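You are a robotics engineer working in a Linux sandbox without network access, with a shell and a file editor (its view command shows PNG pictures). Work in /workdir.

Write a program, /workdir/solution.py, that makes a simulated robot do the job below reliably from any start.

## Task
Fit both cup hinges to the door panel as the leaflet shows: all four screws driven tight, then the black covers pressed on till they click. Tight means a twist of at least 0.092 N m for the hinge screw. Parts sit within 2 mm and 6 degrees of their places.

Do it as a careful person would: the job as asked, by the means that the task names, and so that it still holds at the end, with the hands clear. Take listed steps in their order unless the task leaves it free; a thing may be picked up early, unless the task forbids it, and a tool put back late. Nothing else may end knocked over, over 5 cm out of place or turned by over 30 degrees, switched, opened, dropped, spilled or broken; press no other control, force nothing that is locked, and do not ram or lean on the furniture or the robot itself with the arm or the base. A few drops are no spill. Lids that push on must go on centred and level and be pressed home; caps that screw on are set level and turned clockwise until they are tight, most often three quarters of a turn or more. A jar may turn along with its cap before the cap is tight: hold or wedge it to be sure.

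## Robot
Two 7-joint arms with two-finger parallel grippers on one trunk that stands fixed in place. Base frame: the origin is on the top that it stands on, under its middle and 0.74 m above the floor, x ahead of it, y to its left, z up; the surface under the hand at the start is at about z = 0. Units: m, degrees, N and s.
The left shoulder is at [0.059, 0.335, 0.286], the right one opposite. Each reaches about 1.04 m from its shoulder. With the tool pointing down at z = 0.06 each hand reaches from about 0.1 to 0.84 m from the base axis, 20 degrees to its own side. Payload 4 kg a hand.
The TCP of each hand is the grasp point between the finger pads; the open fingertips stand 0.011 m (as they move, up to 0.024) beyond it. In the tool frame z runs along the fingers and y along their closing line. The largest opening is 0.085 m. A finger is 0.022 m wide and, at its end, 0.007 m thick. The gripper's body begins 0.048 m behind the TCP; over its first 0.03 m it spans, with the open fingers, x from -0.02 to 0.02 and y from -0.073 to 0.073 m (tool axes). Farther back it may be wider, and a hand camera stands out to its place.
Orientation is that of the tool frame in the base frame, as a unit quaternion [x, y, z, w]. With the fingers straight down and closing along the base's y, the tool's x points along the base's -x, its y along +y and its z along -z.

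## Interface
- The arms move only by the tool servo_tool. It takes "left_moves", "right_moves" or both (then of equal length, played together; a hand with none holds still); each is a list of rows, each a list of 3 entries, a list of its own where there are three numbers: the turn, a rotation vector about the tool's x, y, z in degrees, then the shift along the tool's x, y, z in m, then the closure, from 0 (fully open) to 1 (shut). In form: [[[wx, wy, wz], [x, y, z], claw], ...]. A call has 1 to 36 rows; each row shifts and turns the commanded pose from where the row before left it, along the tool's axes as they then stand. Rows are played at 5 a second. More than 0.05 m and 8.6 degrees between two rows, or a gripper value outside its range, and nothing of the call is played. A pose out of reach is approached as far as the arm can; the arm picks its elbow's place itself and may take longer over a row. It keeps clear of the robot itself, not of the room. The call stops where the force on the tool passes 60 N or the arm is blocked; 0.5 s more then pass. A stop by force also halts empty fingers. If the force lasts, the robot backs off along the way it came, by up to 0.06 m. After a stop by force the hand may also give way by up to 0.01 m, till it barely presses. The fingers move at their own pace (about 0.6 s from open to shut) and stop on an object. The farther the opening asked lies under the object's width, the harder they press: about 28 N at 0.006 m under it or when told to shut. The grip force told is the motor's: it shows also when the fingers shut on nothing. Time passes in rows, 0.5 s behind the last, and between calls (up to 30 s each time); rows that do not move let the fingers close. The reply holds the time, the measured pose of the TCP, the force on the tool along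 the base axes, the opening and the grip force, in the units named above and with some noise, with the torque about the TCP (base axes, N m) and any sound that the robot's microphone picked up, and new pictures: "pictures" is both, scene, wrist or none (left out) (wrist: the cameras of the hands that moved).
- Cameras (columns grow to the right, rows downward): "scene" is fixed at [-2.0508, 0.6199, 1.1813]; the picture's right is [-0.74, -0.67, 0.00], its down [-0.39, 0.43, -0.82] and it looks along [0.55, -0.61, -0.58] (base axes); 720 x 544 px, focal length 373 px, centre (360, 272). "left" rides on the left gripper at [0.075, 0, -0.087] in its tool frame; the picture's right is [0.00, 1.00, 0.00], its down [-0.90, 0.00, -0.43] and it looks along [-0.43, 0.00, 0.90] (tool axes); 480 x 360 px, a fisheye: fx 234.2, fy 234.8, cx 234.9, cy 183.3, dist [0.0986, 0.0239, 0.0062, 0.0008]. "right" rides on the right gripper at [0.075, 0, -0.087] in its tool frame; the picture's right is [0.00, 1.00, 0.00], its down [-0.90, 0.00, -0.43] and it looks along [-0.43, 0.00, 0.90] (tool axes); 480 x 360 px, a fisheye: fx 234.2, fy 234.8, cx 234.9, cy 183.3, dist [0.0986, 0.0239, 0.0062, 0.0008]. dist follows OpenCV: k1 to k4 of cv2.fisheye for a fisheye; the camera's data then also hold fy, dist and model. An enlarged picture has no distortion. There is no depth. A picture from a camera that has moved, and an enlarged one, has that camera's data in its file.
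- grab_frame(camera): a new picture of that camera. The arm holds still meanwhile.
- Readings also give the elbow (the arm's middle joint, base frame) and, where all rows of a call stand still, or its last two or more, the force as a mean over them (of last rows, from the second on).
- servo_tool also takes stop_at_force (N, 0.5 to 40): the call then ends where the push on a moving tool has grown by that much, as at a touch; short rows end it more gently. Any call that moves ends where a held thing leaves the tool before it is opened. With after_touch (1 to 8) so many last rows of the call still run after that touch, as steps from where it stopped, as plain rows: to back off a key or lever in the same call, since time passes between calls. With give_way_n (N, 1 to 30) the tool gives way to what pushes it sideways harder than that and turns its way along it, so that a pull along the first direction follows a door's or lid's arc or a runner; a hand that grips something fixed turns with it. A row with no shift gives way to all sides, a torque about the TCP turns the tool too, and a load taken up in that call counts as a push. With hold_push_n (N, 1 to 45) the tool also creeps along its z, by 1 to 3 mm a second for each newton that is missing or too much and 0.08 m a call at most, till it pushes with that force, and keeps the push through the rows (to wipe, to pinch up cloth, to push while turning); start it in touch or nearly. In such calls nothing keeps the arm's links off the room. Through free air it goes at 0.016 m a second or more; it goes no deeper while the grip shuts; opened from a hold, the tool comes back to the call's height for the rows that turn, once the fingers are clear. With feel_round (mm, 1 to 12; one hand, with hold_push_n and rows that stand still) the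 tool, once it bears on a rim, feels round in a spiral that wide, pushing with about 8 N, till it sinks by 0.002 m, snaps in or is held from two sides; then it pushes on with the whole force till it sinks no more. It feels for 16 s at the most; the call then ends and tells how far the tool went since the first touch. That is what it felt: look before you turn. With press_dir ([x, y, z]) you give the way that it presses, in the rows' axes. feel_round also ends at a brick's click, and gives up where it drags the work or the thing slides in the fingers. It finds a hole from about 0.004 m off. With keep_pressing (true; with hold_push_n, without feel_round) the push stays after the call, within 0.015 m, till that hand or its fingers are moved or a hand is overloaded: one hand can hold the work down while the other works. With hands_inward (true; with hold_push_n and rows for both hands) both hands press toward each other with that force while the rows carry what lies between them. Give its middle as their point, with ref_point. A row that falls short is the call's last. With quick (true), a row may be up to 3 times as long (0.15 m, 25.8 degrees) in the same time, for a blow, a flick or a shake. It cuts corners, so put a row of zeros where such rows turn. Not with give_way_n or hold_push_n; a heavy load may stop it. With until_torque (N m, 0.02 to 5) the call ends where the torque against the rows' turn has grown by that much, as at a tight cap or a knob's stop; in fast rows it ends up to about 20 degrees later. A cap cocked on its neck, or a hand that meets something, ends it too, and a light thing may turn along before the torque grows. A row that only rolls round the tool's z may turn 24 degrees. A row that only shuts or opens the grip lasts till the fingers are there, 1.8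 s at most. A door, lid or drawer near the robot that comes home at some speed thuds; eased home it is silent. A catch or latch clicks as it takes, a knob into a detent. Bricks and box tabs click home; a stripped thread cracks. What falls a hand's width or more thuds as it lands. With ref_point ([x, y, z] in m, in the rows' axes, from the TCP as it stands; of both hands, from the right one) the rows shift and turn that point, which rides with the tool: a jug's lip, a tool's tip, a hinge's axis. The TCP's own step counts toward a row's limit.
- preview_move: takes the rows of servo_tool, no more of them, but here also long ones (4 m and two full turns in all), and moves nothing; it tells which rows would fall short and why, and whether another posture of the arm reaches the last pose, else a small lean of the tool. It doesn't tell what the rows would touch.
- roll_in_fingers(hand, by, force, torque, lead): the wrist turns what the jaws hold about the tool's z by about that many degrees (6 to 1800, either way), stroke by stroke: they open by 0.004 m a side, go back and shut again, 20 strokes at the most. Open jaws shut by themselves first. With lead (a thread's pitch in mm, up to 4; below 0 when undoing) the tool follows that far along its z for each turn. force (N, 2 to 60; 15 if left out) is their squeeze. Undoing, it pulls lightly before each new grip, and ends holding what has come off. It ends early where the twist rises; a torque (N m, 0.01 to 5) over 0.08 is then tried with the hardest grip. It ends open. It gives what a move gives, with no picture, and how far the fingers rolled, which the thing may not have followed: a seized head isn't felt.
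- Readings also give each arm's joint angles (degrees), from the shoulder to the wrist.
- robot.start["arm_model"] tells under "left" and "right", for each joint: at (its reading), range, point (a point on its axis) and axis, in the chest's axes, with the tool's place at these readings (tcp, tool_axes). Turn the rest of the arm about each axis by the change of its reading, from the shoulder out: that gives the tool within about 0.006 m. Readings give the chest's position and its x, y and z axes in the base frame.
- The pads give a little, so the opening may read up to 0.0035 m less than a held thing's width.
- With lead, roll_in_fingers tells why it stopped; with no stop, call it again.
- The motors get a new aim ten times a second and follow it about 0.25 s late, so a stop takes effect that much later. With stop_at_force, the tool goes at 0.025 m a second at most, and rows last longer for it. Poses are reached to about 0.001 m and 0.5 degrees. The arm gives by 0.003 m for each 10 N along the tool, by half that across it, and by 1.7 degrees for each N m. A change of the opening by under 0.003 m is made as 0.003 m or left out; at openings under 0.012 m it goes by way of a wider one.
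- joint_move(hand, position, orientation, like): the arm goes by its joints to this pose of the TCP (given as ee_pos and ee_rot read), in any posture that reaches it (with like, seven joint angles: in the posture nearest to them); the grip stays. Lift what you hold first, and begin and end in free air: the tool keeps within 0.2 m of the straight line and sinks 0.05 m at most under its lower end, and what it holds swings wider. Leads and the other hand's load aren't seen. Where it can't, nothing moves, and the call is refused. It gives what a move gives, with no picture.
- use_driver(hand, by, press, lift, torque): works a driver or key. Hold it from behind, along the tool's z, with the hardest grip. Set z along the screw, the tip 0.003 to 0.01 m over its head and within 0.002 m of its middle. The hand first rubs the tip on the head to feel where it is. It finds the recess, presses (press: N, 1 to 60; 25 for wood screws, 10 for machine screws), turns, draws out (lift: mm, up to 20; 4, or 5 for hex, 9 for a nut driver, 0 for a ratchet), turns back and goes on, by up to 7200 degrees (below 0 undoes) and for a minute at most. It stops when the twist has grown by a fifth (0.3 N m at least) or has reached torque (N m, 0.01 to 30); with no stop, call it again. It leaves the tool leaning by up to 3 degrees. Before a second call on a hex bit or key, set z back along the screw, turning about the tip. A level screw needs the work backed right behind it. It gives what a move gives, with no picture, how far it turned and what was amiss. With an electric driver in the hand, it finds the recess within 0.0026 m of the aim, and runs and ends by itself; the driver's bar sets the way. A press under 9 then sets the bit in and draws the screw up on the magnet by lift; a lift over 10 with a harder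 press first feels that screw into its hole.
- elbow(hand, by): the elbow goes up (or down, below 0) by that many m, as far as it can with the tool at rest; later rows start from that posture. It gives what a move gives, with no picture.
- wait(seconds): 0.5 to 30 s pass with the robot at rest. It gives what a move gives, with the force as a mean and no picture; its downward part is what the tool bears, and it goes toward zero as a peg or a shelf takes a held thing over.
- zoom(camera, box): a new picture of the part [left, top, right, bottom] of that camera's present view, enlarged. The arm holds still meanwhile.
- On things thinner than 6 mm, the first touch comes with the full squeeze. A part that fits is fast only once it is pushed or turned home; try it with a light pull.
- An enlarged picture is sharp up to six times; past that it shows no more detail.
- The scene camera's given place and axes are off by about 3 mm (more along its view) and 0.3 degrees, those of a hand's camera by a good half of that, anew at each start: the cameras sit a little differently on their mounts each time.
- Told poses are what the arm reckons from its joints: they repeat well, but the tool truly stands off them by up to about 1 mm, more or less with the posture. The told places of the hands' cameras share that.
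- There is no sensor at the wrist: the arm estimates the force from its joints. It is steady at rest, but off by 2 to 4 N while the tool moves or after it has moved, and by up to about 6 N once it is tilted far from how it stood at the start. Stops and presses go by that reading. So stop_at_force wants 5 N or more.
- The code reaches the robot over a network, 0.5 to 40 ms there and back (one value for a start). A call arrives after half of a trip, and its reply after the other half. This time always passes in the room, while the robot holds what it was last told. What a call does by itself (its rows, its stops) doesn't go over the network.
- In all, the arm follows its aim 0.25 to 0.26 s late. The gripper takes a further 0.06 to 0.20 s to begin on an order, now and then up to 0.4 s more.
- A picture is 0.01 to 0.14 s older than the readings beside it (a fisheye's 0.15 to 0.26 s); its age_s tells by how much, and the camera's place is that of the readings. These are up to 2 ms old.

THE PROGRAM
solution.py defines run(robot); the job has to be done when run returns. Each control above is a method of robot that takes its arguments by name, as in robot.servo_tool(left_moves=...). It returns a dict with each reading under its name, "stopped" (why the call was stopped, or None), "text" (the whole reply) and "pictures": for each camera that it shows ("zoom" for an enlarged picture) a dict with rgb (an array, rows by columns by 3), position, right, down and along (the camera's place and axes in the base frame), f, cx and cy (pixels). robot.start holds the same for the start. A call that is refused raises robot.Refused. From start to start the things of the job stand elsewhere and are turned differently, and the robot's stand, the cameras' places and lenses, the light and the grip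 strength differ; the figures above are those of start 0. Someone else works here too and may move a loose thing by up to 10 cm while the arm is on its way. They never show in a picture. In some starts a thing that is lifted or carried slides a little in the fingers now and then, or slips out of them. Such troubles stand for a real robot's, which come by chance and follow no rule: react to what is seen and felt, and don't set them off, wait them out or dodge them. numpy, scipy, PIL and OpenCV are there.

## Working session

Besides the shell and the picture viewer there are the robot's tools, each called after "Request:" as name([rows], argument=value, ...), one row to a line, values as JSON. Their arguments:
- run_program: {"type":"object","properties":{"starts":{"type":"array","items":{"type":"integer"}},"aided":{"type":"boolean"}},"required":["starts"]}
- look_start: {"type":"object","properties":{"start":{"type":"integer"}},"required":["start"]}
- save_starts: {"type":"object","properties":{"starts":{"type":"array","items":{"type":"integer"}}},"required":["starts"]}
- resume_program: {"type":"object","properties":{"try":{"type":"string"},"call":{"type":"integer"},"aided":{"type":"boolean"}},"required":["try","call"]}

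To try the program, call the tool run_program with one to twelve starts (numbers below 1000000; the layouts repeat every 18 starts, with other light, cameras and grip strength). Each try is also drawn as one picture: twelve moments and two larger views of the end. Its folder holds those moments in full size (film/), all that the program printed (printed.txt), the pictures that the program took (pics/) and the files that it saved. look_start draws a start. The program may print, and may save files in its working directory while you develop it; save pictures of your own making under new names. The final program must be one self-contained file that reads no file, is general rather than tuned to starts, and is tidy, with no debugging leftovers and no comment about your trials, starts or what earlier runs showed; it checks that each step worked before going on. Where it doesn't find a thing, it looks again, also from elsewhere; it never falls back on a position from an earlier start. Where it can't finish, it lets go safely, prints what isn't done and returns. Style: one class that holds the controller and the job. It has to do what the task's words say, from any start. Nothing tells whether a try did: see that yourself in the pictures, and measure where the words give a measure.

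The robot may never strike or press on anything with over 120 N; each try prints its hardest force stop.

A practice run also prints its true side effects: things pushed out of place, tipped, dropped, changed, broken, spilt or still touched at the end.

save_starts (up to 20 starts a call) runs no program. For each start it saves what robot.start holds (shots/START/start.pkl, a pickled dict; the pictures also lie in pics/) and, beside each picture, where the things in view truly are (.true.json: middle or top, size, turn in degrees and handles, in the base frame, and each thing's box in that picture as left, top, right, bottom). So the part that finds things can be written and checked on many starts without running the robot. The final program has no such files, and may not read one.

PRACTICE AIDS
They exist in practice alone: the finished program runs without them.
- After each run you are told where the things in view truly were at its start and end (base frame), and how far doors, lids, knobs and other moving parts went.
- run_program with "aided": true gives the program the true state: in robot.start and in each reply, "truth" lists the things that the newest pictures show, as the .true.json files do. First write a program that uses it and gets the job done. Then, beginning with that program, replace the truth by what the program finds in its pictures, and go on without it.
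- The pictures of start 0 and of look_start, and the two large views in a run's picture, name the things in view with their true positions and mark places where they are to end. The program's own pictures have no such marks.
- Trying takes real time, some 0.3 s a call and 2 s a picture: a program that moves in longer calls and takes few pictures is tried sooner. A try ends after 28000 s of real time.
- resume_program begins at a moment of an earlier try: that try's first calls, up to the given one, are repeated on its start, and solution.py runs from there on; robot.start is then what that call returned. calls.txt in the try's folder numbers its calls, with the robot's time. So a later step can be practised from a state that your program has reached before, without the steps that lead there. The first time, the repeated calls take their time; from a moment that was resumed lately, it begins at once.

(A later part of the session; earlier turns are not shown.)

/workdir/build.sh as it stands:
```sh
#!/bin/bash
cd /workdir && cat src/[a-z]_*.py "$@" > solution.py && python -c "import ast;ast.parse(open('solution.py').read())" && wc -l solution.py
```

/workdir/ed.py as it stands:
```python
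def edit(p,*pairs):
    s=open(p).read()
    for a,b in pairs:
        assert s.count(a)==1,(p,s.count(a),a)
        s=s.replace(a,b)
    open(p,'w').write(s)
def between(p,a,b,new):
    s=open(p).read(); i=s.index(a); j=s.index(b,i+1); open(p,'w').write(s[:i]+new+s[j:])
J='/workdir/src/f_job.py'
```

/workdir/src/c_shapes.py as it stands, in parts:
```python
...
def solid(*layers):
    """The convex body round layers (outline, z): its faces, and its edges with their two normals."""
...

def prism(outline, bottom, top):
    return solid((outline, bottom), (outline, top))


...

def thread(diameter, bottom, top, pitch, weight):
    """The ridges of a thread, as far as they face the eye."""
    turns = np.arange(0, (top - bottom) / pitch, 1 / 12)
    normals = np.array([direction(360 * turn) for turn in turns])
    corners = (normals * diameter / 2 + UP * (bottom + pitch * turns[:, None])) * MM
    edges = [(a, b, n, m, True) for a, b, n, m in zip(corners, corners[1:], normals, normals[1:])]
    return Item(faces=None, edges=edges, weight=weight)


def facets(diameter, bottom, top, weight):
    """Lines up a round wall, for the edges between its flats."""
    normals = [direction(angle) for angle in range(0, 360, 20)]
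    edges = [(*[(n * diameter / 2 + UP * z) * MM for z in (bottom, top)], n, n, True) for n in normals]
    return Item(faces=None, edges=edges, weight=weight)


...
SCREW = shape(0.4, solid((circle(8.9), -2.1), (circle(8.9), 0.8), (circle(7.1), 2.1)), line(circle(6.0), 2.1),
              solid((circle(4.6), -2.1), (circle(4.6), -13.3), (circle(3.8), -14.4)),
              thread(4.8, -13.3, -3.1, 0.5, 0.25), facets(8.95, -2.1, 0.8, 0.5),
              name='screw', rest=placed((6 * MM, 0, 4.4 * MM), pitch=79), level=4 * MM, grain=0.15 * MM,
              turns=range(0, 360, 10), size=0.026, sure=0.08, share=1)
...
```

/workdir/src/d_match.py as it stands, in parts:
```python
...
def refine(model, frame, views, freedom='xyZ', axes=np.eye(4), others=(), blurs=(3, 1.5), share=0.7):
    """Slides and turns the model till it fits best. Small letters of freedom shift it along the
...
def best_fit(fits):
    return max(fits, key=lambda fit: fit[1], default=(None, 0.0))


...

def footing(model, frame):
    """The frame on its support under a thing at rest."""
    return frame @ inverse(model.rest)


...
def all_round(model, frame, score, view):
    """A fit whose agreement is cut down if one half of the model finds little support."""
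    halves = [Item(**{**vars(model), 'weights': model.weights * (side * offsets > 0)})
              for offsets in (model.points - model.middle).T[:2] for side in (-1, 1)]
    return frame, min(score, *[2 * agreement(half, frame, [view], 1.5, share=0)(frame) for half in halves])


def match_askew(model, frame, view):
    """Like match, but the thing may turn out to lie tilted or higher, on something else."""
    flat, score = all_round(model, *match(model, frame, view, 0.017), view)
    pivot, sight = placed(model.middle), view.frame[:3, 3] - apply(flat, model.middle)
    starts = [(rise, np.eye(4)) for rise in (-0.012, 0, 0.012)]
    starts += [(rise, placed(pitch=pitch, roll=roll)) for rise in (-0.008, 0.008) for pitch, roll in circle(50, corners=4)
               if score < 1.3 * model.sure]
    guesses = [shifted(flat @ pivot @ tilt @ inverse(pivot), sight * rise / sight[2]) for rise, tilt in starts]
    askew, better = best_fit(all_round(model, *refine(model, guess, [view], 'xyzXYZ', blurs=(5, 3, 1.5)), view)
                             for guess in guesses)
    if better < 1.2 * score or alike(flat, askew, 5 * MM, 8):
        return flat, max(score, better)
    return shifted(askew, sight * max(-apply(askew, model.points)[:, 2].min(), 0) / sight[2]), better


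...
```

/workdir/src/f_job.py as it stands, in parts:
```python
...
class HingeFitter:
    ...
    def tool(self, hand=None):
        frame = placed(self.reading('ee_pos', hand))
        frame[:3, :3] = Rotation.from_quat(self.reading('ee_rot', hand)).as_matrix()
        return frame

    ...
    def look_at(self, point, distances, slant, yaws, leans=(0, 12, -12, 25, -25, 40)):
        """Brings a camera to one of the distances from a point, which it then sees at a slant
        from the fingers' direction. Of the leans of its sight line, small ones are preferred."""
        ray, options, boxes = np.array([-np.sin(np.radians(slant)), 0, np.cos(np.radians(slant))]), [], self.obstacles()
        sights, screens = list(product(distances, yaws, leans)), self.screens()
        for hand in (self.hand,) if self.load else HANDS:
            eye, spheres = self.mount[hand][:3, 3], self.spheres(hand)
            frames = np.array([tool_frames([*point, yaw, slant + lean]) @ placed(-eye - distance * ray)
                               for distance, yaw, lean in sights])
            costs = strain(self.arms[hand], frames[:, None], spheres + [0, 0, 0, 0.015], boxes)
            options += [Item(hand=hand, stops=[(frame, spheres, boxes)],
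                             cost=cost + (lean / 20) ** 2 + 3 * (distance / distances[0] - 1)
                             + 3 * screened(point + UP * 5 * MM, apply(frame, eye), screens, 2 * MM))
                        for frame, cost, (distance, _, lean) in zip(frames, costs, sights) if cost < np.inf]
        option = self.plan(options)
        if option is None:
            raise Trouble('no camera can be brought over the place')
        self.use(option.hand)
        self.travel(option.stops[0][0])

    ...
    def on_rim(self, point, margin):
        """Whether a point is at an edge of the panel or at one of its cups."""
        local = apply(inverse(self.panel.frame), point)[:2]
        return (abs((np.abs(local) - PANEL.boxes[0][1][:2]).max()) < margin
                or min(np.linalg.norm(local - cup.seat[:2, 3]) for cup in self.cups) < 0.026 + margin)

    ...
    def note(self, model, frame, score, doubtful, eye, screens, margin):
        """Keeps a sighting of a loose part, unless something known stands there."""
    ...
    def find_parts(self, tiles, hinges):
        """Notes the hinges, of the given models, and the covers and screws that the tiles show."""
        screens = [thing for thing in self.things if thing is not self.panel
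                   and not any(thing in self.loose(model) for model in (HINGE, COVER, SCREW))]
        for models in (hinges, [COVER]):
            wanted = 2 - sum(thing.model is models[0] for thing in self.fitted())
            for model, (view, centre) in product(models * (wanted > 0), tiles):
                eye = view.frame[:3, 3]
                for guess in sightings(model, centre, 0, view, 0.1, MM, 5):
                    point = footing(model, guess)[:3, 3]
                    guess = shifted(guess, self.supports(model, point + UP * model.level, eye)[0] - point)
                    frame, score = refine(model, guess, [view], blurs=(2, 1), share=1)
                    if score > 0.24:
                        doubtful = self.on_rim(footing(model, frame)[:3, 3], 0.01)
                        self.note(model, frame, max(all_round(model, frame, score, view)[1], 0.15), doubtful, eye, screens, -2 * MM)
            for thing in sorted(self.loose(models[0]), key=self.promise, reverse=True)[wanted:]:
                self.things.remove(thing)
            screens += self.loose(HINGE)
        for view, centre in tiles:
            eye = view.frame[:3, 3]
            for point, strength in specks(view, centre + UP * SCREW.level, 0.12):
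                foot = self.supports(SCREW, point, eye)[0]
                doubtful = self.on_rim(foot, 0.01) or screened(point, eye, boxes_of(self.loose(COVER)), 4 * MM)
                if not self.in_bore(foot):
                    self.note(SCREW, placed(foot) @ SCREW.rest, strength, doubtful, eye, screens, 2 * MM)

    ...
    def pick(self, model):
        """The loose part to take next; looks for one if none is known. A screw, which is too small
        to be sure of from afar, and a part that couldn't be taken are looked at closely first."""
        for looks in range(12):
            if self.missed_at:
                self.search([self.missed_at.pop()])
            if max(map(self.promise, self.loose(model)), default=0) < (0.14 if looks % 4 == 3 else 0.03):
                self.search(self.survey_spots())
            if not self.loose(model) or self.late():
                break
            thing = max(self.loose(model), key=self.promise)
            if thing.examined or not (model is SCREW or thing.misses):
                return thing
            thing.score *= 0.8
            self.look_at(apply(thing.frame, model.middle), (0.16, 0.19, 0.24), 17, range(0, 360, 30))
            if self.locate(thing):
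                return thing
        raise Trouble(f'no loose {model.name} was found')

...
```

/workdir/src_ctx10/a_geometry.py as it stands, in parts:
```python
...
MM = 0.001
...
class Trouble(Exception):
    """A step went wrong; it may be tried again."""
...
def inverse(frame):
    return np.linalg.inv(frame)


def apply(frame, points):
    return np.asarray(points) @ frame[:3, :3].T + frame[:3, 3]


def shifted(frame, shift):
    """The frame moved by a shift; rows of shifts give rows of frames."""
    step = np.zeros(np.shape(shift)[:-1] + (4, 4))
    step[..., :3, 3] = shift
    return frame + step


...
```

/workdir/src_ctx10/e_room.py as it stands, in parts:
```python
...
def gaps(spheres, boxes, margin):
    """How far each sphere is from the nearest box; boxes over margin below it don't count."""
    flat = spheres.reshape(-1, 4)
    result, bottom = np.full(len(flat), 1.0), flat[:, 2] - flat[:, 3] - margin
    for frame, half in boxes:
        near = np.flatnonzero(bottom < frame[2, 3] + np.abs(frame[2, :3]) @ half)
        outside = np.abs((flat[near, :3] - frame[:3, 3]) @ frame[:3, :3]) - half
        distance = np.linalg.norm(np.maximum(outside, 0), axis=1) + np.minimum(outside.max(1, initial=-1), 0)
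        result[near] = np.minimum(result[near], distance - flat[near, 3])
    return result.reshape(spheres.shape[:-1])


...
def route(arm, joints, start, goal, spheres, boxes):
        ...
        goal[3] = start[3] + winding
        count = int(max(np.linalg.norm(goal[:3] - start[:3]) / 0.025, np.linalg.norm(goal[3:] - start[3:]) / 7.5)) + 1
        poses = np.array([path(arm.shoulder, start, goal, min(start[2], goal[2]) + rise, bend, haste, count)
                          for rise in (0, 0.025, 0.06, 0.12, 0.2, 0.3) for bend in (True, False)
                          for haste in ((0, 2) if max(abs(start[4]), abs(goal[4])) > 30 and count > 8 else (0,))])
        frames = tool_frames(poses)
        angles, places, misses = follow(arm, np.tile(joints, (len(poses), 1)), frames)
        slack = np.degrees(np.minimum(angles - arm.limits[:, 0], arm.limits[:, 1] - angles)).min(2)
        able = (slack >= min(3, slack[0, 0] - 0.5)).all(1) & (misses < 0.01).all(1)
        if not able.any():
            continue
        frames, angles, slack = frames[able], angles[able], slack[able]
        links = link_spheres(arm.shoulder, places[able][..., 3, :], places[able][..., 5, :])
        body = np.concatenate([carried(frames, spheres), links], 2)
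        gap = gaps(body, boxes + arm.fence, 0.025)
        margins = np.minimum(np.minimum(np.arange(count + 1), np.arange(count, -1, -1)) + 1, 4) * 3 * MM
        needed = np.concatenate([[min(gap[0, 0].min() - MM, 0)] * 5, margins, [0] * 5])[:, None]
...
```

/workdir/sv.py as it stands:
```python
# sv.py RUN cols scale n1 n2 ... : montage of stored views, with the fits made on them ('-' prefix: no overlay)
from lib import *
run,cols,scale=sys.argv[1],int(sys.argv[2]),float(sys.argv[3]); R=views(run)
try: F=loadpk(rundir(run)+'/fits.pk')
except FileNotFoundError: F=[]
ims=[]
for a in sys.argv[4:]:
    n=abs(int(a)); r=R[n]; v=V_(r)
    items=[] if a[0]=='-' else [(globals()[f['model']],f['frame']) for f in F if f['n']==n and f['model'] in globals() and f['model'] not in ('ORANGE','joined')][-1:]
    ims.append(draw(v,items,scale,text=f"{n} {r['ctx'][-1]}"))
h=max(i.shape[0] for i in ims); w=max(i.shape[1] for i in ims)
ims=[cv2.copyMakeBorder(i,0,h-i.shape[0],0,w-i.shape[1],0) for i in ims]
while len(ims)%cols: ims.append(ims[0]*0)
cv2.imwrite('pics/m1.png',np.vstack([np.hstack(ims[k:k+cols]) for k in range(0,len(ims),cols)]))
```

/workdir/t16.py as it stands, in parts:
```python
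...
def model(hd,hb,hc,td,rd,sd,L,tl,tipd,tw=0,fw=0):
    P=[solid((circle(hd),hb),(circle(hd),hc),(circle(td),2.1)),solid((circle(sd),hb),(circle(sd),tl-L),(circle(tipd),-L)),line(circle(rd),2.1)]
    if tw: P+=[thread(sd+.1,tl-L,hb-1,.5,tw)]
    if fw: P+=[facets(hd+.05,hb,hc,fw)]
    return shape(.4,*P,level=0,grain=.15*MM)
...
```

View /workdir/pics/m1.png

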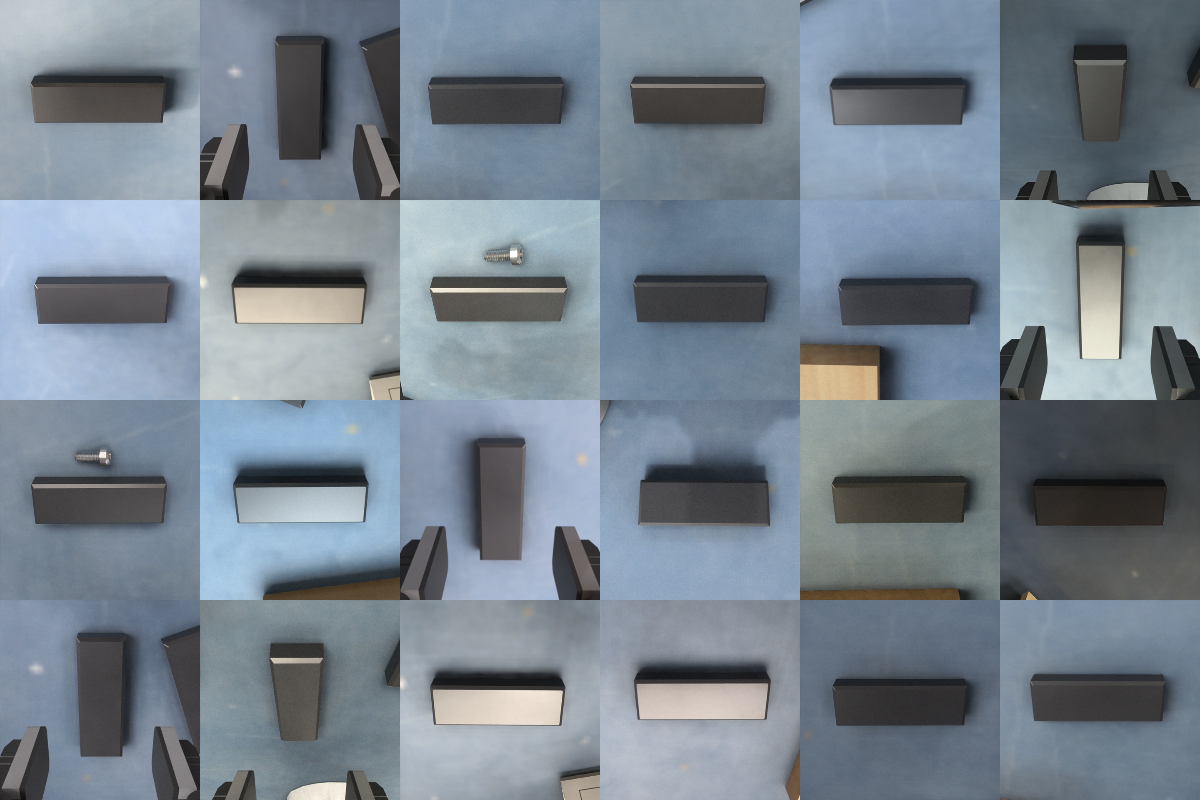

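```bash
cd /workdir && python - <<'E'
from ed import *
D='/workdir/src/d_match.py'
edit(D,('''    guesses = [shifted(flat @ pivot @ tilt @ inverse(pivot), sight * rise / sight[2]) for rise, tilt in starts]
    askew, better = best_fit(all_round(model, *refine(model, guess, [view], 'xyzXYZ', blurs=(5, 3, 1.5)), view)
                             for guess in guesses)
''','''    fits = [refine(model, shifted(flat @ pivot @ tilt @ inverse(pivot), sight * rise / sight[2]), [view], 'xyzXYZ',
                   blurs=(5, 3, 1.5)) for rise, tilt in starts]
    askew, better = best_fit(all_round(model, *fit, view) for fit in fits if -0.012 < bottom(model, fit[0]) < 0.032)
'''),
("    if better < 1.2 * score or alike","    if better <= max(1.2 * score, 0) or alike"),
("max(-apply(askew, model.points)[:, 2].min(), 0)","max(-bottom(model, askew), 0)"),
('''def footing(model, frame):''','''def bottom(model, frame):
    return apply(frame, model.points)[:, 2].min()


def footing(model, frame):'''))
edit('/workdir/src/e_room.py',("(misses < 0.01).all(1)","(misses[:, 1:] < 0.01).all(1)"),
("result, bottom = np.full","result, lowest = np.full"),("flatnonzero(bottom <","flatnonzero(lowest <"))
edit('/workdir/src/c_shapes.py',("diameter, bottom, top, pitch","diameter, low, top, pitch"),("(top - bottom) / pitch","(top - low) / pitch"),("UP * (bottom + pitch","UP * (low + pitch"),
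("facets(diameter, bottom, top","facets(diameter, low, top"),("for z in (bottom, top)]","for z in (low, top)]"),("def prism(outline, bottom, top):\n    return solid((outline, bottom)","def prism(outline, low, top):\n    return solid((outline, low)"))
edit(J,('''                    frame, score = refine(model, guess, [view], blurs=(2, 1), share=1)
                    if score > 0.24:
                        doubtful = self.on_rim(footing(model, frame)[:3, 3], 0.01)
                        self.note(model, frame, max(all_round(model, frame, score, view)[1], 0.15), doubtful, eye, screens, -2 * MM)
''','''                    frame, score = all_round(model, *refine(model, guess, [view], blurs=(2, 1), share=1), view)
                    if score > 0.14:
                        self.note(model, frame, score if score > 0.24 else score / 2,
                                  self.on_rim(footing(model, frame)[:3, 3], 0.01), eye, screens, -2 * MM)
'''),
("            if thing.examined or not (model is SCREW or thing.misses):","            if thing.examined or thing.certain and not (model is SCREW or thing.misses):"),
('''A screw, which is too small
        to be sure of from afar, and a part that couldn't be taken are looked at closely first."""''','''A screw, a faint sighting
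        and a part that couldn't be taken are looked at closely first."""'''))
E
grep -n "bottom" src/*.py; ./build.sh dev/log.py dev/resume.py
```

```text
src/d_match.py:164:def bottom(model, frame):
src/d_match.py:202:    askew, better = best_fit(all_round(model, *fit, view) for fit in fits if -0.012 < bottom(model, fit[0]) < 0.032)
src/d_match.py:205:    return shifted(askew, sight * max(-bottom(model, askew), 0) / sight[2]), better
1905 solution.py
```

Request:
resume_program(try="037_start111", call=843, aided=true)

```text
start 111: the program ran to its end; ended at 1590 s after 86 calls; force stops 0; side effects: none; picture: runs/039_start111/film.png
truly, at the start (base frame, m): laminated door panel middle [0.391, 0.069, 0.009], turned -99.0 degrees; cup hinge middle [0.209, -0.101, 0.038], turned 69.0 degrees; cup hinge middle [0.531, -0.186, 0.038], turned -11.0 degrees; hinge screw middle [0.253, -0.166, 0.003], turned 67.0 degrees; hinge screw middle [0.14, 0.162, 0.003], turned 138.0 degrees; hinge screw middle [0.131, 0.045, 0.004], turned -82.0 degrees; hinge screw middle [0.295, 0.269, 0.004], turned 50.0 degrees; hinge cover middle [0.082, 0.077, 0.005], turned -77.0 degrees; hinge cover middle [0.201, -0.223, 0.005], turned -124.0 degrees; electric cross screwdriver middle [0.43, 0.282, 0.159], turned 0.0 degrees; way bar (green end pushed in: it drives in; red: o middle [0.43, 0.277, 0.108], slid to 0.005 (shut -0.005, open 0.005); electric cross screwdriver shaft middle [0.43, 0.283, 0.055], turned to -0.0 degrees (shut 0.0, open 360.0); tool block middle [0.43, 0.283, 0.035], turned 0.0 degrees; plywood drawer bottom middle [0.472, -0.37, 0.084], turned -90.0 degrees; door hinges leaflet middle [0.629, 0.065, 0.133], turned -90.0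 degrees; long divider middle [0.439, -0.37, 0.032], turned -90.0 degrees
truly, at the end (base frame, m): laminated door panel middle [0.391, 0.069, 0.009], turned -98.0 degrees; cup hinge middle [0.481, 0.142, 0.044], turned -99.0 degrees; cup hinge middle [0.456, -0.026, 0.044], turned -98.0 degrees; hinge screw middle [0.474, 0.165, 0.015], turned -149.0 degrees; hinge screw middle [0.468, 0.121, 0.015], turned 152.0 degrees; hinge cover middle [0.471, 0.143, 0.023], turned -99.0 degrees; hinge cover middle [0.446, -0.025, 0.023], turned -98.0 degrees; oak drawer front middle [0.239, -0.615, 0.031], turned -90.0 degrees; left drawer side middle [0.381, -0.78, 0.031], turned -92.0 degrees; short divider middle [0.295, -0.37, 0.032], turned -90.0 degrees; short divider middle [0.331, -0.37, 0.032], turned -90.0 degrees; short divider middle [0.367, -0.37, 0.032], turned -90.0 degrees; plywood drawer bottom middle [0.472, -0.37, 0.084], turned -90.0 degrees; electric cross screwdriver middle [0.431, 0.282, 0.159], turned 0.0 degrees; long divider middle [0.403, -0.37, 0.032], turned -90.0 degrees; cross screwdriver middle [0.35, 0.363, 0.015], turned 0.0 degrees
truly, parts that move: way bar (green end pushed in: it drives in; red: o slides from -5 (shut) to 5 (open) mm: 5 at the start, 5 to 5 on the way, 5 at the end; electric cross screwdriver shaft turns from 0 (shut) to 360 (open) degrees: -0 at the start, -7467.2 to -0 on the way, -7467.2 at the end
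Trying to press the cover on the left hinge: the cover did not sit well in the fingers.
sim 1590.5 real 173 calls [84, 13]
```

```bash
cd /workdir && grep -n "did not sit well" -B12 runs/039_start111/log.txt | cut -c1-170 | grep -v view; python mkres.py 037_start123 384 "self.miss(min(self.loose(SCREW),key=lambda t:np.linalg.norm(t.frame[:2,3]-[float(x) for x in '$(grep -B12 "c384  !! TROUBLE" runs/037_start123/log.txt | grep "shut to" | tail -1 | sed 's/.*(\([-0-9.]*\) \([-0-9.]*\) .*/\1e-3 \2e-3/')'.split()])),self.tool()[:3,3]); self.claw[self.hand]=1.0; globals().update(TIME_LIMIT=900); self.steps_left=lambda f=self.steps_left:[s for s in f() if s[0].startswith('set')]" && tail -3 dev/resume.py && ./build.sh dev/log.py dev/resume.py
```

```text
46-1505.9 c27      hold False (-0.2 0.0 19.1|180.0 0.0 180.0) off (0.2 0.0 0.4|0.0 0.0 0.0) open 0.0663 grip 33.8
47-1505.9 c27   !! FALSE from locate_load
48-1505.9 c27   >> put_aside r
49-1505.9 c27   >>> set_down r
50-1505.9 c27   >>>> bring r
51-1505.9 c27      choose 73 finite 73 -> ('right', np.float64(0.48), ['(336.4 75.5 77.3|-30 0)']) 0.4s
52-1511.3 c31      at r (336.2 75.7 77.4|-30 0) J [26, 51, -50, 94, 45, 57, 57]
53-1515.4 c33      feel False (336.9 75.3 41.4|-30 -0) F [0.1, -1.2, 1.2] load (337.1 75.2 22.4|-30.0 -0.2 0.1)
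54-1516.5 c34      hover True (336.1 75.7 41.7|-30 -0) F [1.5, -1.7, -0.3] load (336.3 75.6 22.7|-30.0 -0.2 0.1)
55-1518.8 c35      * servo_tool stop: stopped in row 9 (right hand): the force on the tool changed by as much as was asked; the  heard: None turned None (336.4 75.4 36.9|
56-1519.9 c36      feel True (336.6 75.3 37.1|-30 0) F [0.2, -1.4, 0.1] load (336.7 75.2 18.0|-30.1 0.2 -0.2)
57-1519.9 c36   >>>> release r
58:1523.8 c38   !! TROUBLE in fit_cover : the cover did not sit well in the fingers
[('SCREW_BLOCK', ([145.66, 114.42, 0.0], [0.0, 0.0, 0.0]), False), ('HINGE', ([422.45, 27.93, 6.6], [5.5, 3.0, 0.0]), True), ('HINGE', ([406.99, 197.23, 6.6], [5.0, 3.0, -0.0]), True), ('COVER', ([72.63, 67.06, 0.0], [-16.9, 0.0, 0.0]), False), ('COVER', ([142.21, -19.14, 0.0], [-91.5, 0.0, 0.0]), False), ('SCREW', ([60.15, 43.6, 14.4], [0.0, 79.0, 0.0]), False), ('SCREW', ([97.5, 94.22, 4.4], [0.0, 79.0, 0.0]), False), ('SCREW', ([76.5, 100.72, 4.4], [0.0, 79.0, 0.0]), False), ('SCREW', ([230.96, 247.22, 4.4], [0.0, 79.0, 0.0]), False), ('SCREW', ([410.02, 49.07, 32.94], [5.5, 0.0, 0.0]), True), ('SCREW', ([182.38, -119.68, 4.4], [-139.1, 79.0, 0.0]), False), ('SCREW', ([398.78, 173.68, 32.94], [5.0, 0.0, 0.0]), True), ('SCREW', ([253.0, -49.78, 4.4], [0.0, 79.0, 0.0]), False), ('SCREW', ([114.0, -7.78, 4.4], [0.0, 79.0, 0.0]), False), ('SCREW', ([113.5, -27.78, 4.4], [0.0, 79.0, 0.0]), False), ('SCREW', ([78.5, 34.22, 4.4], [0.0, 79.0, 0.0]), False), ('SCREW', ([333.46, 368.72, 4.4], [0.0, 79.0, 0.0]), False), ('SCREW', ([345.46, 372.22, 4.4], [0.0, 79.0, 0.0]), False), ('SCREW', ([359.96, 374.72, 4.4], [0.0, 79.0, 0.0]), False), ('SCREW', ([329.96, 474.72, 4.4], [0.0, 79.0, 0.0]), False), ('SCREW', ([414.62, 5.75, 30.94], [5.5, 0.0, 0.0]), True)] left None 375
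    _J[0]=self
    self.miss(min(self.loose(SCREW),key=lambda t:np.linalg.norm(t.frame[:2,3]-[float(x) for x in '182.6e-3 -119.4e-3'.split()])),self.tool()[:3,3]); self.claw[self.hand]=1.0; globals().update(TIME_LIMIT=900); self.steps_left=lambda f=self.steps_left:[s for s in f() if s[0].startswith('set')]
HingeFitter.__init__=_init
1905 solution.py
```

Request:
resume_program(try="037_start123", call=384, aided=true)

```text
start 123: the program ran to its end; ended at 925 s after 147 calls; force stops 0; side effects: none; picture: runs/040_start123/film.png
truly, at the start (base frame, m): laminated door panel middle [0.335, 0.107, 0.009], turned -86.0 degrees; cup hinge middle [0.505, -0.15, 0.038], turned 161.0 degrees; cup hinge middle [0.24, -0.099, 0.038], turned 1.0 degrees; hinge screw middle [0.19, 0.337, 0.003], turned -23.0 degrees; hinge screw middle [0.187, -0.116, 0.003], turned 95.0 degrees; hinge screw middle [0.115, -0.079, 0.003], turned 162.0 degrees; hinge screw middle [0.113, -0.112, 0.003], turned 68.0 degrees; hinge cover middle [0.073, 0.068, 0.005], turned -107.0 degrees; hinge cover middle [0.141, -0.019, 0.005], turned -2.0 degrees; electric cross screwdriver middle [0.38, 0.332, 0.159], turned 0.0 degrees; door hinges leaflet middle [0.576, 0.109, 0.133], turned -89.0 degrees; plywood drawer bottom middle [0.422, -0.32, 0.084], turned -90.0 degrees; way bar (green end pushed in: it drives in; red: o middle [0.38, 0.327, 0.108], slid to 0.005 (shut -0.005, open 0.005); long divider middle [0.389, -0.32, 0.032], turned -90.0 degrees; long divider middle [0.353, -0.32, 0.032], turned -90.0 degrees; short divider middle [0.317, -0.32, 0.032], turned -90.0 degrees
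truly, at the end (base frame, m): laminated door panel middle [0.337, 0.106, 0.009], turned -86.0 degrees; cup hinge middle [0.409, 0.197, 0.044], turned -85.0 degrees; cup hinge middle [0.422, 0.027, 0.044], turned -86.0 degrees; hinge screw middle [0.413, 0.004, 0.025], turned -155.0 degrees; hinge screw middle [0.337, 0.015, 0.021], turned 21.0 degrees; hinge screw middle [0.399, 0.174, 0.025], turned 169.0 degrees; hinge screw middle [0.409, 0.049, 0.026], turned -127.0 degrees; hinge cover middle [0.073, 0.068, 0.005], turned -107.0 degrees; hinge cover middle [0.141, -0.019, 0.005], turned -2.0 degrees; oak drawer front middle [0.189, -0.565, 0.031], turned -90.0 degrees; left drawer side middle [0.331, -0.73, 0.031], turned -92.0 degrees; electric cross screwdriver middle [0.38, 0.332, 0.159], turned 0.0 degrees; cross screwdriver middle [0.3, 0.413, 0.015], turned 0.0 degrees; way bar (green end pushed in: it drives in; red: o middle [0.38, 0.327, 0.108], slid to 0.005 (shut -0.005, open 0.005); dovetailed drawer leaflet middle [0.589, -0.64, 0.133], turned -90.0 degrees; electric cross screwdriver shaft middle [0.38, 0.333, 0.055], turned to -0.0 degrees (shut 0.0, open 360.0)
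truly, parts that move: way bar (green end pushed in: it drives in; red: o slides from -5 (shut) to 5 (open) mm: 5 at the start, 5 to 5 on the way, 5 at the end; electric cross screwdriver shaft turns from 0 (shut) to 360 (open) degrees: -0 at the start, -0 to -0 on the way, -0 at the end
Trying to set the left screw of the left hinge: no way to bring the screw was found.
Trying to set the left screw of the left hinge: no way to bring the screw was found.
Trying to set the left screw of the left hinge: no way to bring the screw was found.
Trying to set the left screw of the left hinge: no way to bring the screw was found.
Not done: set the left screw of the left hinge.
sim 925.3 real 754 calls [145, 46]
```

```bash
cd /workdir && grep -v " thing \|glitter\|view " runs/040_start123/log.txt | cut -c1-170 | sed -n 1,120p
```

```text
 668.1 c0    > stand_screw l the left screw of the left hinge
 668.1 c0    >> fetch l screw
 668.1 c0    >>> search l
 671.7 c1       feel False (296.0 8.7 129.8|150 -0) F [0.1, -0.8, -1.5] load None
 671.7 c1    >>>> look_at l
 671.7 c1       choose 88 finite 88 -> ('left', np.float64(0.35), ['(234.0 8.2 314.5|-180 8)']) 0.1s
 675.9 c4       at l (233.8 8.0 313.8|180 8) J [89, 6, 24, 100, 5, 71, -67]
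 677.6 c11   >>>> find_parts l
 677.6 c11   >>> look_at l
 677.6 c11      choose 59 finite 59 -> ('right', np.float64(2.54), ['(111.5 42.3 56.0|0 29)']) 0.6s
 677.6 c11   >>>> park l
 689.5 c14      at l (268.0 630.1 349.7|-125 0) J [2, 13, 71, 92, -12, 84, 16]
 690.9 c15      * elbow stop:  heard: None turned None (267.7 630.7 349.7|-125 0) F [-0.4, 0.8, -0.2] T [0.2, 0.23, -0.14] open 0.0852
 694.1 c16      * joint_move stop:  heard: None turned None (267.0 630.6 350.1|-125 -0) F [-0.9, -0.5, 0.4] T [0.1, 0.05, 0.01] open 0.0852
 703.7 c19      at r (110.7 42.5 56.5|0 29) J [49, 43, -18, 110, -20, 43, 132]
 703.7 c19   >>> locate r 
 703.7 c20      fit v7 match SCREW (53.0 43.5 14.4|162.3 79.0 0.0) 0.18 from (60.3 43.6 14.4|0.0 79.0 0.0)
 703.7 c20      fit v7 match SCREW (50.9 43.3 4.4|162.1 79.0 0.0) 0.18 from (58.2 43.6 4.4|0.0 79.0 0.0)
 703.7 c20      fit v7 match joined (61.1 42.7 24.4|4.7 0.0 0.0) 0.09 from (54.3 43.6 24.4|0.0 0.0 0.0)
 703.7 c20      fit v7 match joined (59.4 42.3 12.1|-178.3 0.0 -180.0) 0.06 from (54.3 43.6 12.1|180.0 0.0 180.0)
 703.7 c20      fit v7 match joined (58.5 42.7 14.4|-2.2 0.0 0.0) 0.10 from (52.2 43.6 14.4|0.0 0.0 0.0)
 703.7 c20      fit v7 match joined (57.3 42.0 2.1|-176.1 0.0 180.0) 0.06 from (52.2 43.6 2.1|180.0 0.0 180.0)
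 703.7 c20   !! FALSE from locate
 703.7 c20   >>> search r
 709.8 c21      feel False (110.7 42.4 106.9|0 29) F [2.4, -2.0, -2.4] load None
 709.8 c21   >>>> look_at r
 709.8 c21      choose 47 finite 47 -> ('right', np.float64(0.64), ['(181.0 42.3 292.5|0 20)']) 0.1s
 713.9 c24      at r (180.9 42.1 292.4|-0 20) J [46, 20, -17, 89, -12, 81, 120]
 715.6 c31   >>>> find_parts r
 715.6 c31   >>> look_at r
 715.6 c31      choose 125 finite 125 -> ('right', np.float64(0.33), ['(138.7 92.9 57.0|0 17)']) 0.0s
 722.0 c33      at r (138.9 93.3 56.9|0 17) J [58, 41, -14, 104, -10, 42, 118]
 722.0 c33   >>> locate r 
 722.0 c34      fit v14 match SCREW (73.4 96.1 14.4|162.6 79.0 -0.0) 0.13 from (97.5 94.2 14.4|0.0 79.0 0.0)
 722.0 c34      fit v14 match SCREW (72.6 98.0 4.4|162.6 79.0 -0.0) 0.13 from (97.5 94.2 4.4|0.0 79.0 0.0)
 722.0 c34      fit v14 match joined (87.3 93.3 24.4|1.2 0.0 0.0) 0.09 from (91.5 94.2 24.4|0.0 0.0 0.0)
 722.0 c34      fit v14 match joined (87.5 91.9 12.1|-174.6 0.0 -180.0) 0.10 from (91.5 94.2 12.1|180.0 0.0 180.0)
 722.0 c34      fit v14 match joined (87.3 93.4 14.4|1.8 0.0 0.0) 0.09 from (91.5 94.2 14.4|0.0 0.0 0.0)
 722.0 c34      fit v14 match joined (88.0 93.9 2.1|-159.8 0.0 -180.0) 0.13 from (91.5 94.2 2.1|180.0 0.0 180.0)
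 722.0 c34   !! FALSE from locate
 722.0 c34   >>> search r
 728.0 c35      feel False (139.2 93.3 106.8|0 17) F [1.1, -1.0, -2.7] load None
 728.0 c35   >>>> look_at r
 728.0 c35      choose 69 finite 69 -> ('right', np.float64(0.29), ['(154.8 92.9 312.5|0 8)']) 0.0s
 730.9 c37      at r (153.5 92.8 312.9|-0 8) J [62, 20, -14, 83, -3, 80, 105]
 730.9 c43   >>>> find_parts r
 730.9 c43   >>> look_at r
 730.9 c43      choose 93 finite 93 -> ('right', np.float64(0.35), ['(117.7 99.4 57.0|0 17)']) 0.0s
 737.4 c45      at r (116.8 99.7 56.6|0 17) J [60, 42, -16, 104, -9, 41, 114]
 737.4 c45   >>> locate r 
 737.4 c46      fit v21 match SCREW (89.2 93.1 14.4|-17.8 79.0 0.0) 0.22 from (76.4 100.7 14.4|0.0 79.0 0.0)
 737.4 c46      fit v21 match SCREW (90.7 92.8 4.4|-17.3 79.0 0.0) 0.23 from (76.5 100.7 4.4|0.0 79.0 0.0)
 737.4 c46      fit v21 match joined (74.0 97.1 24.4|2.3 0.0 0.0) 0.10 from (70.4 100.7 24.4|0.0 0.0 0.0)
 737.4 c46      fit v21 match joined (73.7 97.9 12.1|-177.1 0.0 180.0) 0.17 from (70.4 100.7 12.1|180.0 0.0 180.0)
 737.4 c46      fit v21 match joined (86.8 93.3 14.4|0.7 0.0 0.0) 0.11 from (70.5 100.7 14.4|0.0 0.0 0.0)
 737.4 c46      fit v21 match joined (73.9 97.9 2.1|-179.8 0.0 -180.0) 0.17 from (70.5 100.7 2.1|180.0 0.0 180.0)
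 737.4 c46   !! FALSE from locate
 737.4 c46   >>> search r
 743.3 c47      feel False (117.5 100.0 107.4|0 17) F [2.0, -1.0, -3.0] load None
 743.3 c47   >>>> look_at r
 743.3 c47      choose 64 finite 64 -> ('right', np.float64(0.29), ['(133.8 99.4 312.5|0 8)']) 0.1s
 746.2 c49      at r (134.8 98.1 312.4|0 8) J [64, 20, -14, 83, -4, 80, 103]
 746.2 c55   >>>> find_parts r
 746.2 c55   >>> look_at r
 746.2 c55      choose 152 finite 152 -> ('right', np.float64(0.42), ['(247.4 205.6 57.0|-60 17)']) 0.4s
 754.2 c57      at r (248.9 205.7 58.0|-60 17) J [61, 45, -3, 92, -21, 36, 73]
 754.2 c57   >>> locate r 
 754.2 c58      fit v28 match SCREW (227.0 246.4 22.5|94.1 79.0 0.0) 0.15 from (231.1 247.2 22.5|0.0 79.0 0.0)
 754.2 c58      fit v28 match SCREW (227.1 245.7 4.4|-175.7 79.0 0.0) 0.15 from (230.9 247.2 4.4|0.0 79.0 0.0)
 754.2 c58      fit v28 match joined (228.5 245.0 32.5|-0.7 0.0 0.0) 0.08 from (225.1 247.2 32.5|0.0 0.0 0.0)
 754.2 c58      fit v28 match joined (229.2 245.8 20.2|178.5 0.0 -180.0) 0.11 from (225.1 247.2 20.2|180.0 0.0 180.0)
 754.2 c58      fit v28 match joined (228.2 245.1 14.4|-0.6 0.0 0.0) 0.09 from (224.9 247.2 14.4|0.0 0.0 0.0)
 754.2 c58      fit v28 match joined (228.8 245.8 2.1|179.2 0.0 180.0) 0.12 from (224.9 247.2 2.1|180.0 0.0 180.0)
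 754.2 c58   !! FALSE from locate
 754.2 c58   >>> search r
 760.2 c59      feel False (248.9 205.6 108.0|-60 17) F [2.8, -2.6, -4.1] load None
 760.2 c59   >>>> look_at r
 760.2 c59      choose 77 finite 77 -> ('right', np.float64(0.39), ['(223.6 183.9 312.5|-90 8)']) 0.0s
 764.5 c62      at r (223.4 183.4 312.0|-90 8) J [79, 26, 14, 72, -10, 75, 25]
 764.5 c68   >>>> find_parts r
 764.5 c68   >>> look_at r
 764.5 c68      choose 269 finite 269 -> ('right', np.float64(0.89), ['(294.2 -51.1 57.0|0 17)']) 0.4s
 774.3 c71      at r (293.6 -50.9 56.7|-0 17) J [36, 38, -7, 109, -9, 46, 145]
 774.3 c71   >>> locate r 
 774.3 c72      fit v35 match SCREW (249.1 -48.7 22.5|-176.1 79.0 0.0) 0.14 from (252.9 -49.7 22.5|0.0 79.0 0.0)
 774.3 c72      fit v35 match SCREW (249.3 -48.9 4.4|-176.1 79.0 0.0) 0.15 from (253.0 -49.8 4.4|0.0 79.0 0.0)
 774.3 c72      fit v35 match joined (250.4 -47.3 32.5|0.6 0.0 0.0) 0.09 from (246.9 -49.7 32.5|0.0 0.0 0.0)
 774.3 c72      fit v35 match joined (249.8 -48.6 20.2|-177.1 0.0 -180.0) 0.15 from (246.9 -49.7 20.2|180.0 0.0 180.0)
 774.3 c72      fit v35 match joined (251.1 -48.0 14.4|-1.1 0.0 0.0) 0.10 from (247.0 -49.8 14.4|0.0 0.0 0.0)
 774.3 c72      fit v35 match joined (250.0 -48.8 2.1|-174.9 0.0 -180.0) 0.15 from (247.0 -49.8 2.1|180.0 0.0 180.0)
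 774.3 c72   !! FALSE from locate
 774.3 c72   >>> search r
 780.3 c73      feel False (294.5 -50.8 107.1|-0 17) F [2.5, -0.9, -3.7] load None
 780.3 c73   >>>> look_at r
 780.3 c73      choose 84 finite 84 -> ('right', np.float64(0.28), ['(310.3 -51.1 312.5|0 8)']) 0.0s
 783.3 c75      at r (310.8 -50.1 312.5|0 8) J [37, 14, -8, 90, -4, 82, 136]
 783.3 c81   >>>> find_parts r
 783.3 c81   >>> look_at r
 783.3 c81      choose 300 finite 300 -> ('right', np.float64(0.45), ['(313.0 -31.6 75.1|-60 17)']) 0.2s
 789.6 c83      at r (314.1 -32.0 74.7|-60 17) J [35, 31, -2, 120, -32, 31, 111]
 789.6 c83   >>> locate r 
 789.6 c84      fit v42 match SCREW (288.3 9.7 22.5|116.1 79.0 0.0) 0.13 from (296.5 10.0 22.5|0.0 79.0 0.0)
 789.6 c84      fit v42 match joined (289.1 8.6 32.5|-0.6 0.0 0.0) 0.51 from (290.5 10.0 32.5|0.0 0.0 0.0)
 789.6 c84      fit v42 match joined (289.3 8.9 20.2|-175.1 0.0 180.0) 0.20 from (290.5 10.0 20.2|180.0 0.0 180.0)
 789.6 c84   >>> nudge r 
 789.6 c84      choose 48 finite 48 -> ('right', np.float64(0.24), ['(309.9 -3.4 83.4|-120 0)']) 0.1s
 792.9 c85      shut to 0.0 (314.1 -31.9 74.6|-60 17)
 795.6 c87      at r (310.0 -3.2 83.8|-120 0) J [76, 34, 33, 112, -28, 41, 35]
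 798.1 c88      feel False (310.1 -3.7 54.1|-120 0) F [2.8, -0.9, -0.7] load None
 804.0 c91   >>> look_at r
 805.5 c92      * elbow stop:  heard: None turned None (285.4 10.6 83.1|-120 -0) F [2.3, -2.2, -1.5] T [0.39, 0.38, -0.14] open 0.03
 805.5 c92      choose 300 finite 300 -> ('right', np.float64(0.3), ['(311.6 -33.0 80.2|-60 17)']) 0.2s
 808.5 c94      at r (311.8 -33.0 80.3|-60 17) J [29, 31, -10, 119, -24, 30, 103]
 808.5 c94   >>> locate r 
 808.5 c95      fit v43 match SCREW (272.6 3.2 22.5|-173.6 79.0 0.0) 0.21 from (295.1 8.6 22.5|0.0 79.0 0.0)
 808.5 c95      fit v43 match joined (273.6 3.0 32.5|0.2 0.0 0.0) 0.16 from (289.1 8.6 32.5|0.0 0.0 0.0)
 808.5 c95      fit v43 match joined (274.5 3.7 20.2|178.1 0.0 180.0) 0.15 from (289.1 8.6 20.2|180.0 0.0 180.0)
 808.5 c95      choose 0 finite 0 -> None 0.0s
 808.5 c95      choose 5480 finite 5480 -> ('right', np.float64(0.87), ['(272.6 3.2 73.4|6 0)', '(333.4 20.2 73.4|-60 0)']) 0.5s
 808.5 c95   >>> take r 
```

```bash
cd /workdir && grep -v " thing \|glitter\|view \|joined" runs/040_start123/log.txt | cut -c1-170 | sed -n '/^ 808.5 c95   >>> take/,$p' | head -60; grep -n "did not sit well" -B17 runs/039_start111/log.txt | cut -c1-170 | head -6
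```

```text
 808.5 c95   >>> take r 
 821.8 c98      at r (272.2 3.8 73.7|7 -0) J [51, 32, -9, 114, 8, 34, 121]
 821.8 c98   >>>> locate r 
 821.8 c99      fit v44 match SCREW (272.9 2.2 22.5|-174.2 79.0 0.0) 0.29 from (284.1 3.8 22.5|0.0 79.0 0.0)
 826.0 c101     feel False (273.1 1.7 46.3|6 0) F [2.2, -2.5, -2.7] load None
 831.7 c106     shut to 0.0088 (273.1 2.1 42.3|6 0)
 833.4 c107     hold True (0.2 0.0 19.9|-0.0 -79.0 180.0) off (-1.0 -0.0 0.4|0.0 0.0 0.0) open 0.0088 grip 42.4
 833.4 c107  >>> set_down r
 833.4 c107  >>>> bring r
 833.4 c107     choose 1 finite 1 -> ('right', np.float64(0.66), ['(333.5 20.1 72.4|-60 0)']) 0.1s
 836.2 c109     at r (333.4 20.2 72.9|-60 -0) J [58, 36, 8, 106, -8, 39, 75]
 839.6 c111     feel False (333.8 20.0 46.3|-60 -0) F [2.1, -2.2, -1.9] load (333.8 20.2 26.4|118.7 79.1 -1.1)
 840.8 c112     hover True (333.3 20.0 46.3|-60 1) F [2.2, -2.6, -2.4] load (333.1 20.3 26.4|120.8 78.4 0.9)
 842.7 c113     feel False (333.0 20.0 42.4|-60 1) F [2.0, -3.6, -1.7] load (332.8 20.3 22.5|120.8 78.4 0.9)
 842.7 c113  >>>> release r
 846.1 c115  >>> look_at r
 846.1 c115     choose 297 finite 297 -> ('right', np.float64(0.42), ['(383.7 13.7 75.1|0 17)']) 0.1s
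 851.8 c119     at r (383.4 14.1 75.1|0 17) J [33, 47, -12, 85, -2, 61, 140]
 851.8 c119  >>> locate r 
 851.8 c120     fit v45 match SCREW (332.1 19.9 22.5|121.0 79.0 0.0) 0.15 from (342.4 15.0 22.5|0.0 79.0 0.0)
 851.8 c120     choose 13 finite 13 -> ('right', np.float64(5.79), ['(325.6 30.8 71.9|121 54)', '(382.2 187.5 72.6|5 -25)']) 1.8s
 851.8 c120  >>> take r 
 870.6 c126     at r (327.3 31.9 71.8|121 54) J [87, 64, 21, 74, 20, 83, -140]
 870.6 c126  >>>> locate r 
 870.6 c127     fit v46 match SCREW (332.8 20.8 22.5|119.8 79.0 0.0) 0.22 from (341.1 14.9 22.5|0.0 79.0 0.0)
 874.8 c129     feel False (326.1 32.0 43.8|120 54) F [4.2, -0.2, -0.3] load None
 880.7 c134     shut to 0.0088 (326.2 32.0 41.6|120 54)
 882.4 c135     hold True (-7.8 0.0 21.7|180.0 -25.0 180.0) off (-0.3 0.0 -0.1|0.0 0.0 0.0) open 0.0088 grip 43.2
 882.4 c135  >> bring r
 882.4 c135     choose 4 finite 4 -> None 1.0s
 882.4 c135     choose 4 finite 4 -> None 1.2s
 882.4 c135  !! TROUBLE in bring : no way to bring the screw was found
 882.4 c135  > stand_screw r the left screw of the left hinge
 882.4 c135  >> fetch r screw
 882.4 c135  >> bring r
 882.4 c135     choose 4 finite 4 -> None 1.1s
 882.4 c135     choose 4 finite 4 -> None 1.1s
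 882.4 c135  !! TROUBLE in bring : no way to bring the screw was found
 882.4 c135  > stand_screw r the left screw of the left hinge
 882.4 c135  >> fetch r screw
 882.4 c135  >> bring r
 882.4 c135     choose 4 finite 4 -> None 1.1s
 882.4 c135     choose 4 finite 4 -> None 1.1s
 882.4 c135  !! TROUBLE in bring : no way to bring the screw was found
 882.4 c135  > stand_screw r the left screw of the left hinge
 882.4 c135  >> fetch r screw
 882.4 c135  >> bring r
 882.4 c135     choose 4 finite 4 -> None 1.1s
 882.4 c135     choose 4 finite 4 -> None 1.1s
 882.4 c135  !! TROUBLE in bring : no way to bring the screw was found
 882.4 c135  > start_afresh r
 882.4 c135  >> put_aside r
 882.4 c135  >>> set_down r
 882.4 c135  >>>> bring r
 882.4 c135     choose 26 finite 26 -> ('right', np.float64(1.9), ['(326.9 31.4 71.6|120 54)']) 1.1s
 882.4 c136     at r (326.2 31.5 72.0|120 54) J [87, 64, 21, 73, 19, 84, -140]
 896.0 c138     feel False (327.8 32.3 45.9|120 54) F [4.8, -2.3, 0.6] load (334.3 21.1 26.8|120.3 79.0 0.2)
 897.1 c139     hover True (326.8 32.2 45.9|120 54) F [5.6, -1.8, 0.6] load (333.3 21.0 26.8|120.3 79.0 0.2)
 899.0 c140     feel False (326.7 32.1 41.6|120 54) F [4.6, -1.2, 1.2] load (333.2 20.9 22.6|120.3 79.2 0.3)
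 899.0 c140  >>>> release r
41-1500.5 c22      choose 2 finite 2 -> ('right', np.float64(3.11), ['(458.5 143.5 112.3|-8 0)']) 0.0s
42-1505.9 c26      at r (458.5 144.5 111.5|-9 0) J [29, 63, -55, 60, 48, 78, 96]
43-1505.9 c26   >> locate_load r
44-1505.9 c27      view 9 [('panel', 392, 69, 9, -99.0, 0), ('hinge', 482, 141, 44, -99.0, 0), ('hinge', 456, -27, 44, -98.0, 0), ('screw', 476, 165, 15, -149.0, 0), ('sc
45-1505.9 c27      fit v9 best_guess COVER (458.9 144.4 92.7|-8.8 1.9 0.1) 0.16 from 
46-1505.9 c27      hold False (-0.2 0.0 19.1|180.0 0.0 180.0) off (0.2 0.0 0.4|0.0 0.0 0.0) open 0.0663 grip 33.8
```

```bash
cd /workdir && python - <<'E'
from ed import *
edit(J,('''        if option is None:
            raise Trouble(f'no way to bring''','''        if option is None:
            self.dead_ends.append(self.tool())
            raise Trouble(f'no way to bring'''))
E
grep -h "best_guess COVER" runs/03[3579]*/log.txt | awk '{print $(NF-1)}' | sort -n | head -12 | tr '\n' ' '; grep "best_guess COVER" runs/039_start111/log.txt | cut -c1-120; python sv.py 039_start111 2 1.2 -9 -11
```

```text
0.16 0.53 0.57 0.60 0.60 0.62 0.63 0.64 0.65 0.65 0.65 0.67 1505.9 c27      fit v9 best_guess COVER (458.9 144.4 92.7|-8.8 1.9 0.1) 0.16 from 
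1542.6 c52      fit v11 best_guess COVER (458.9 143.8 93.6|-8.1 0.6 0.3) 0.60 from 
```

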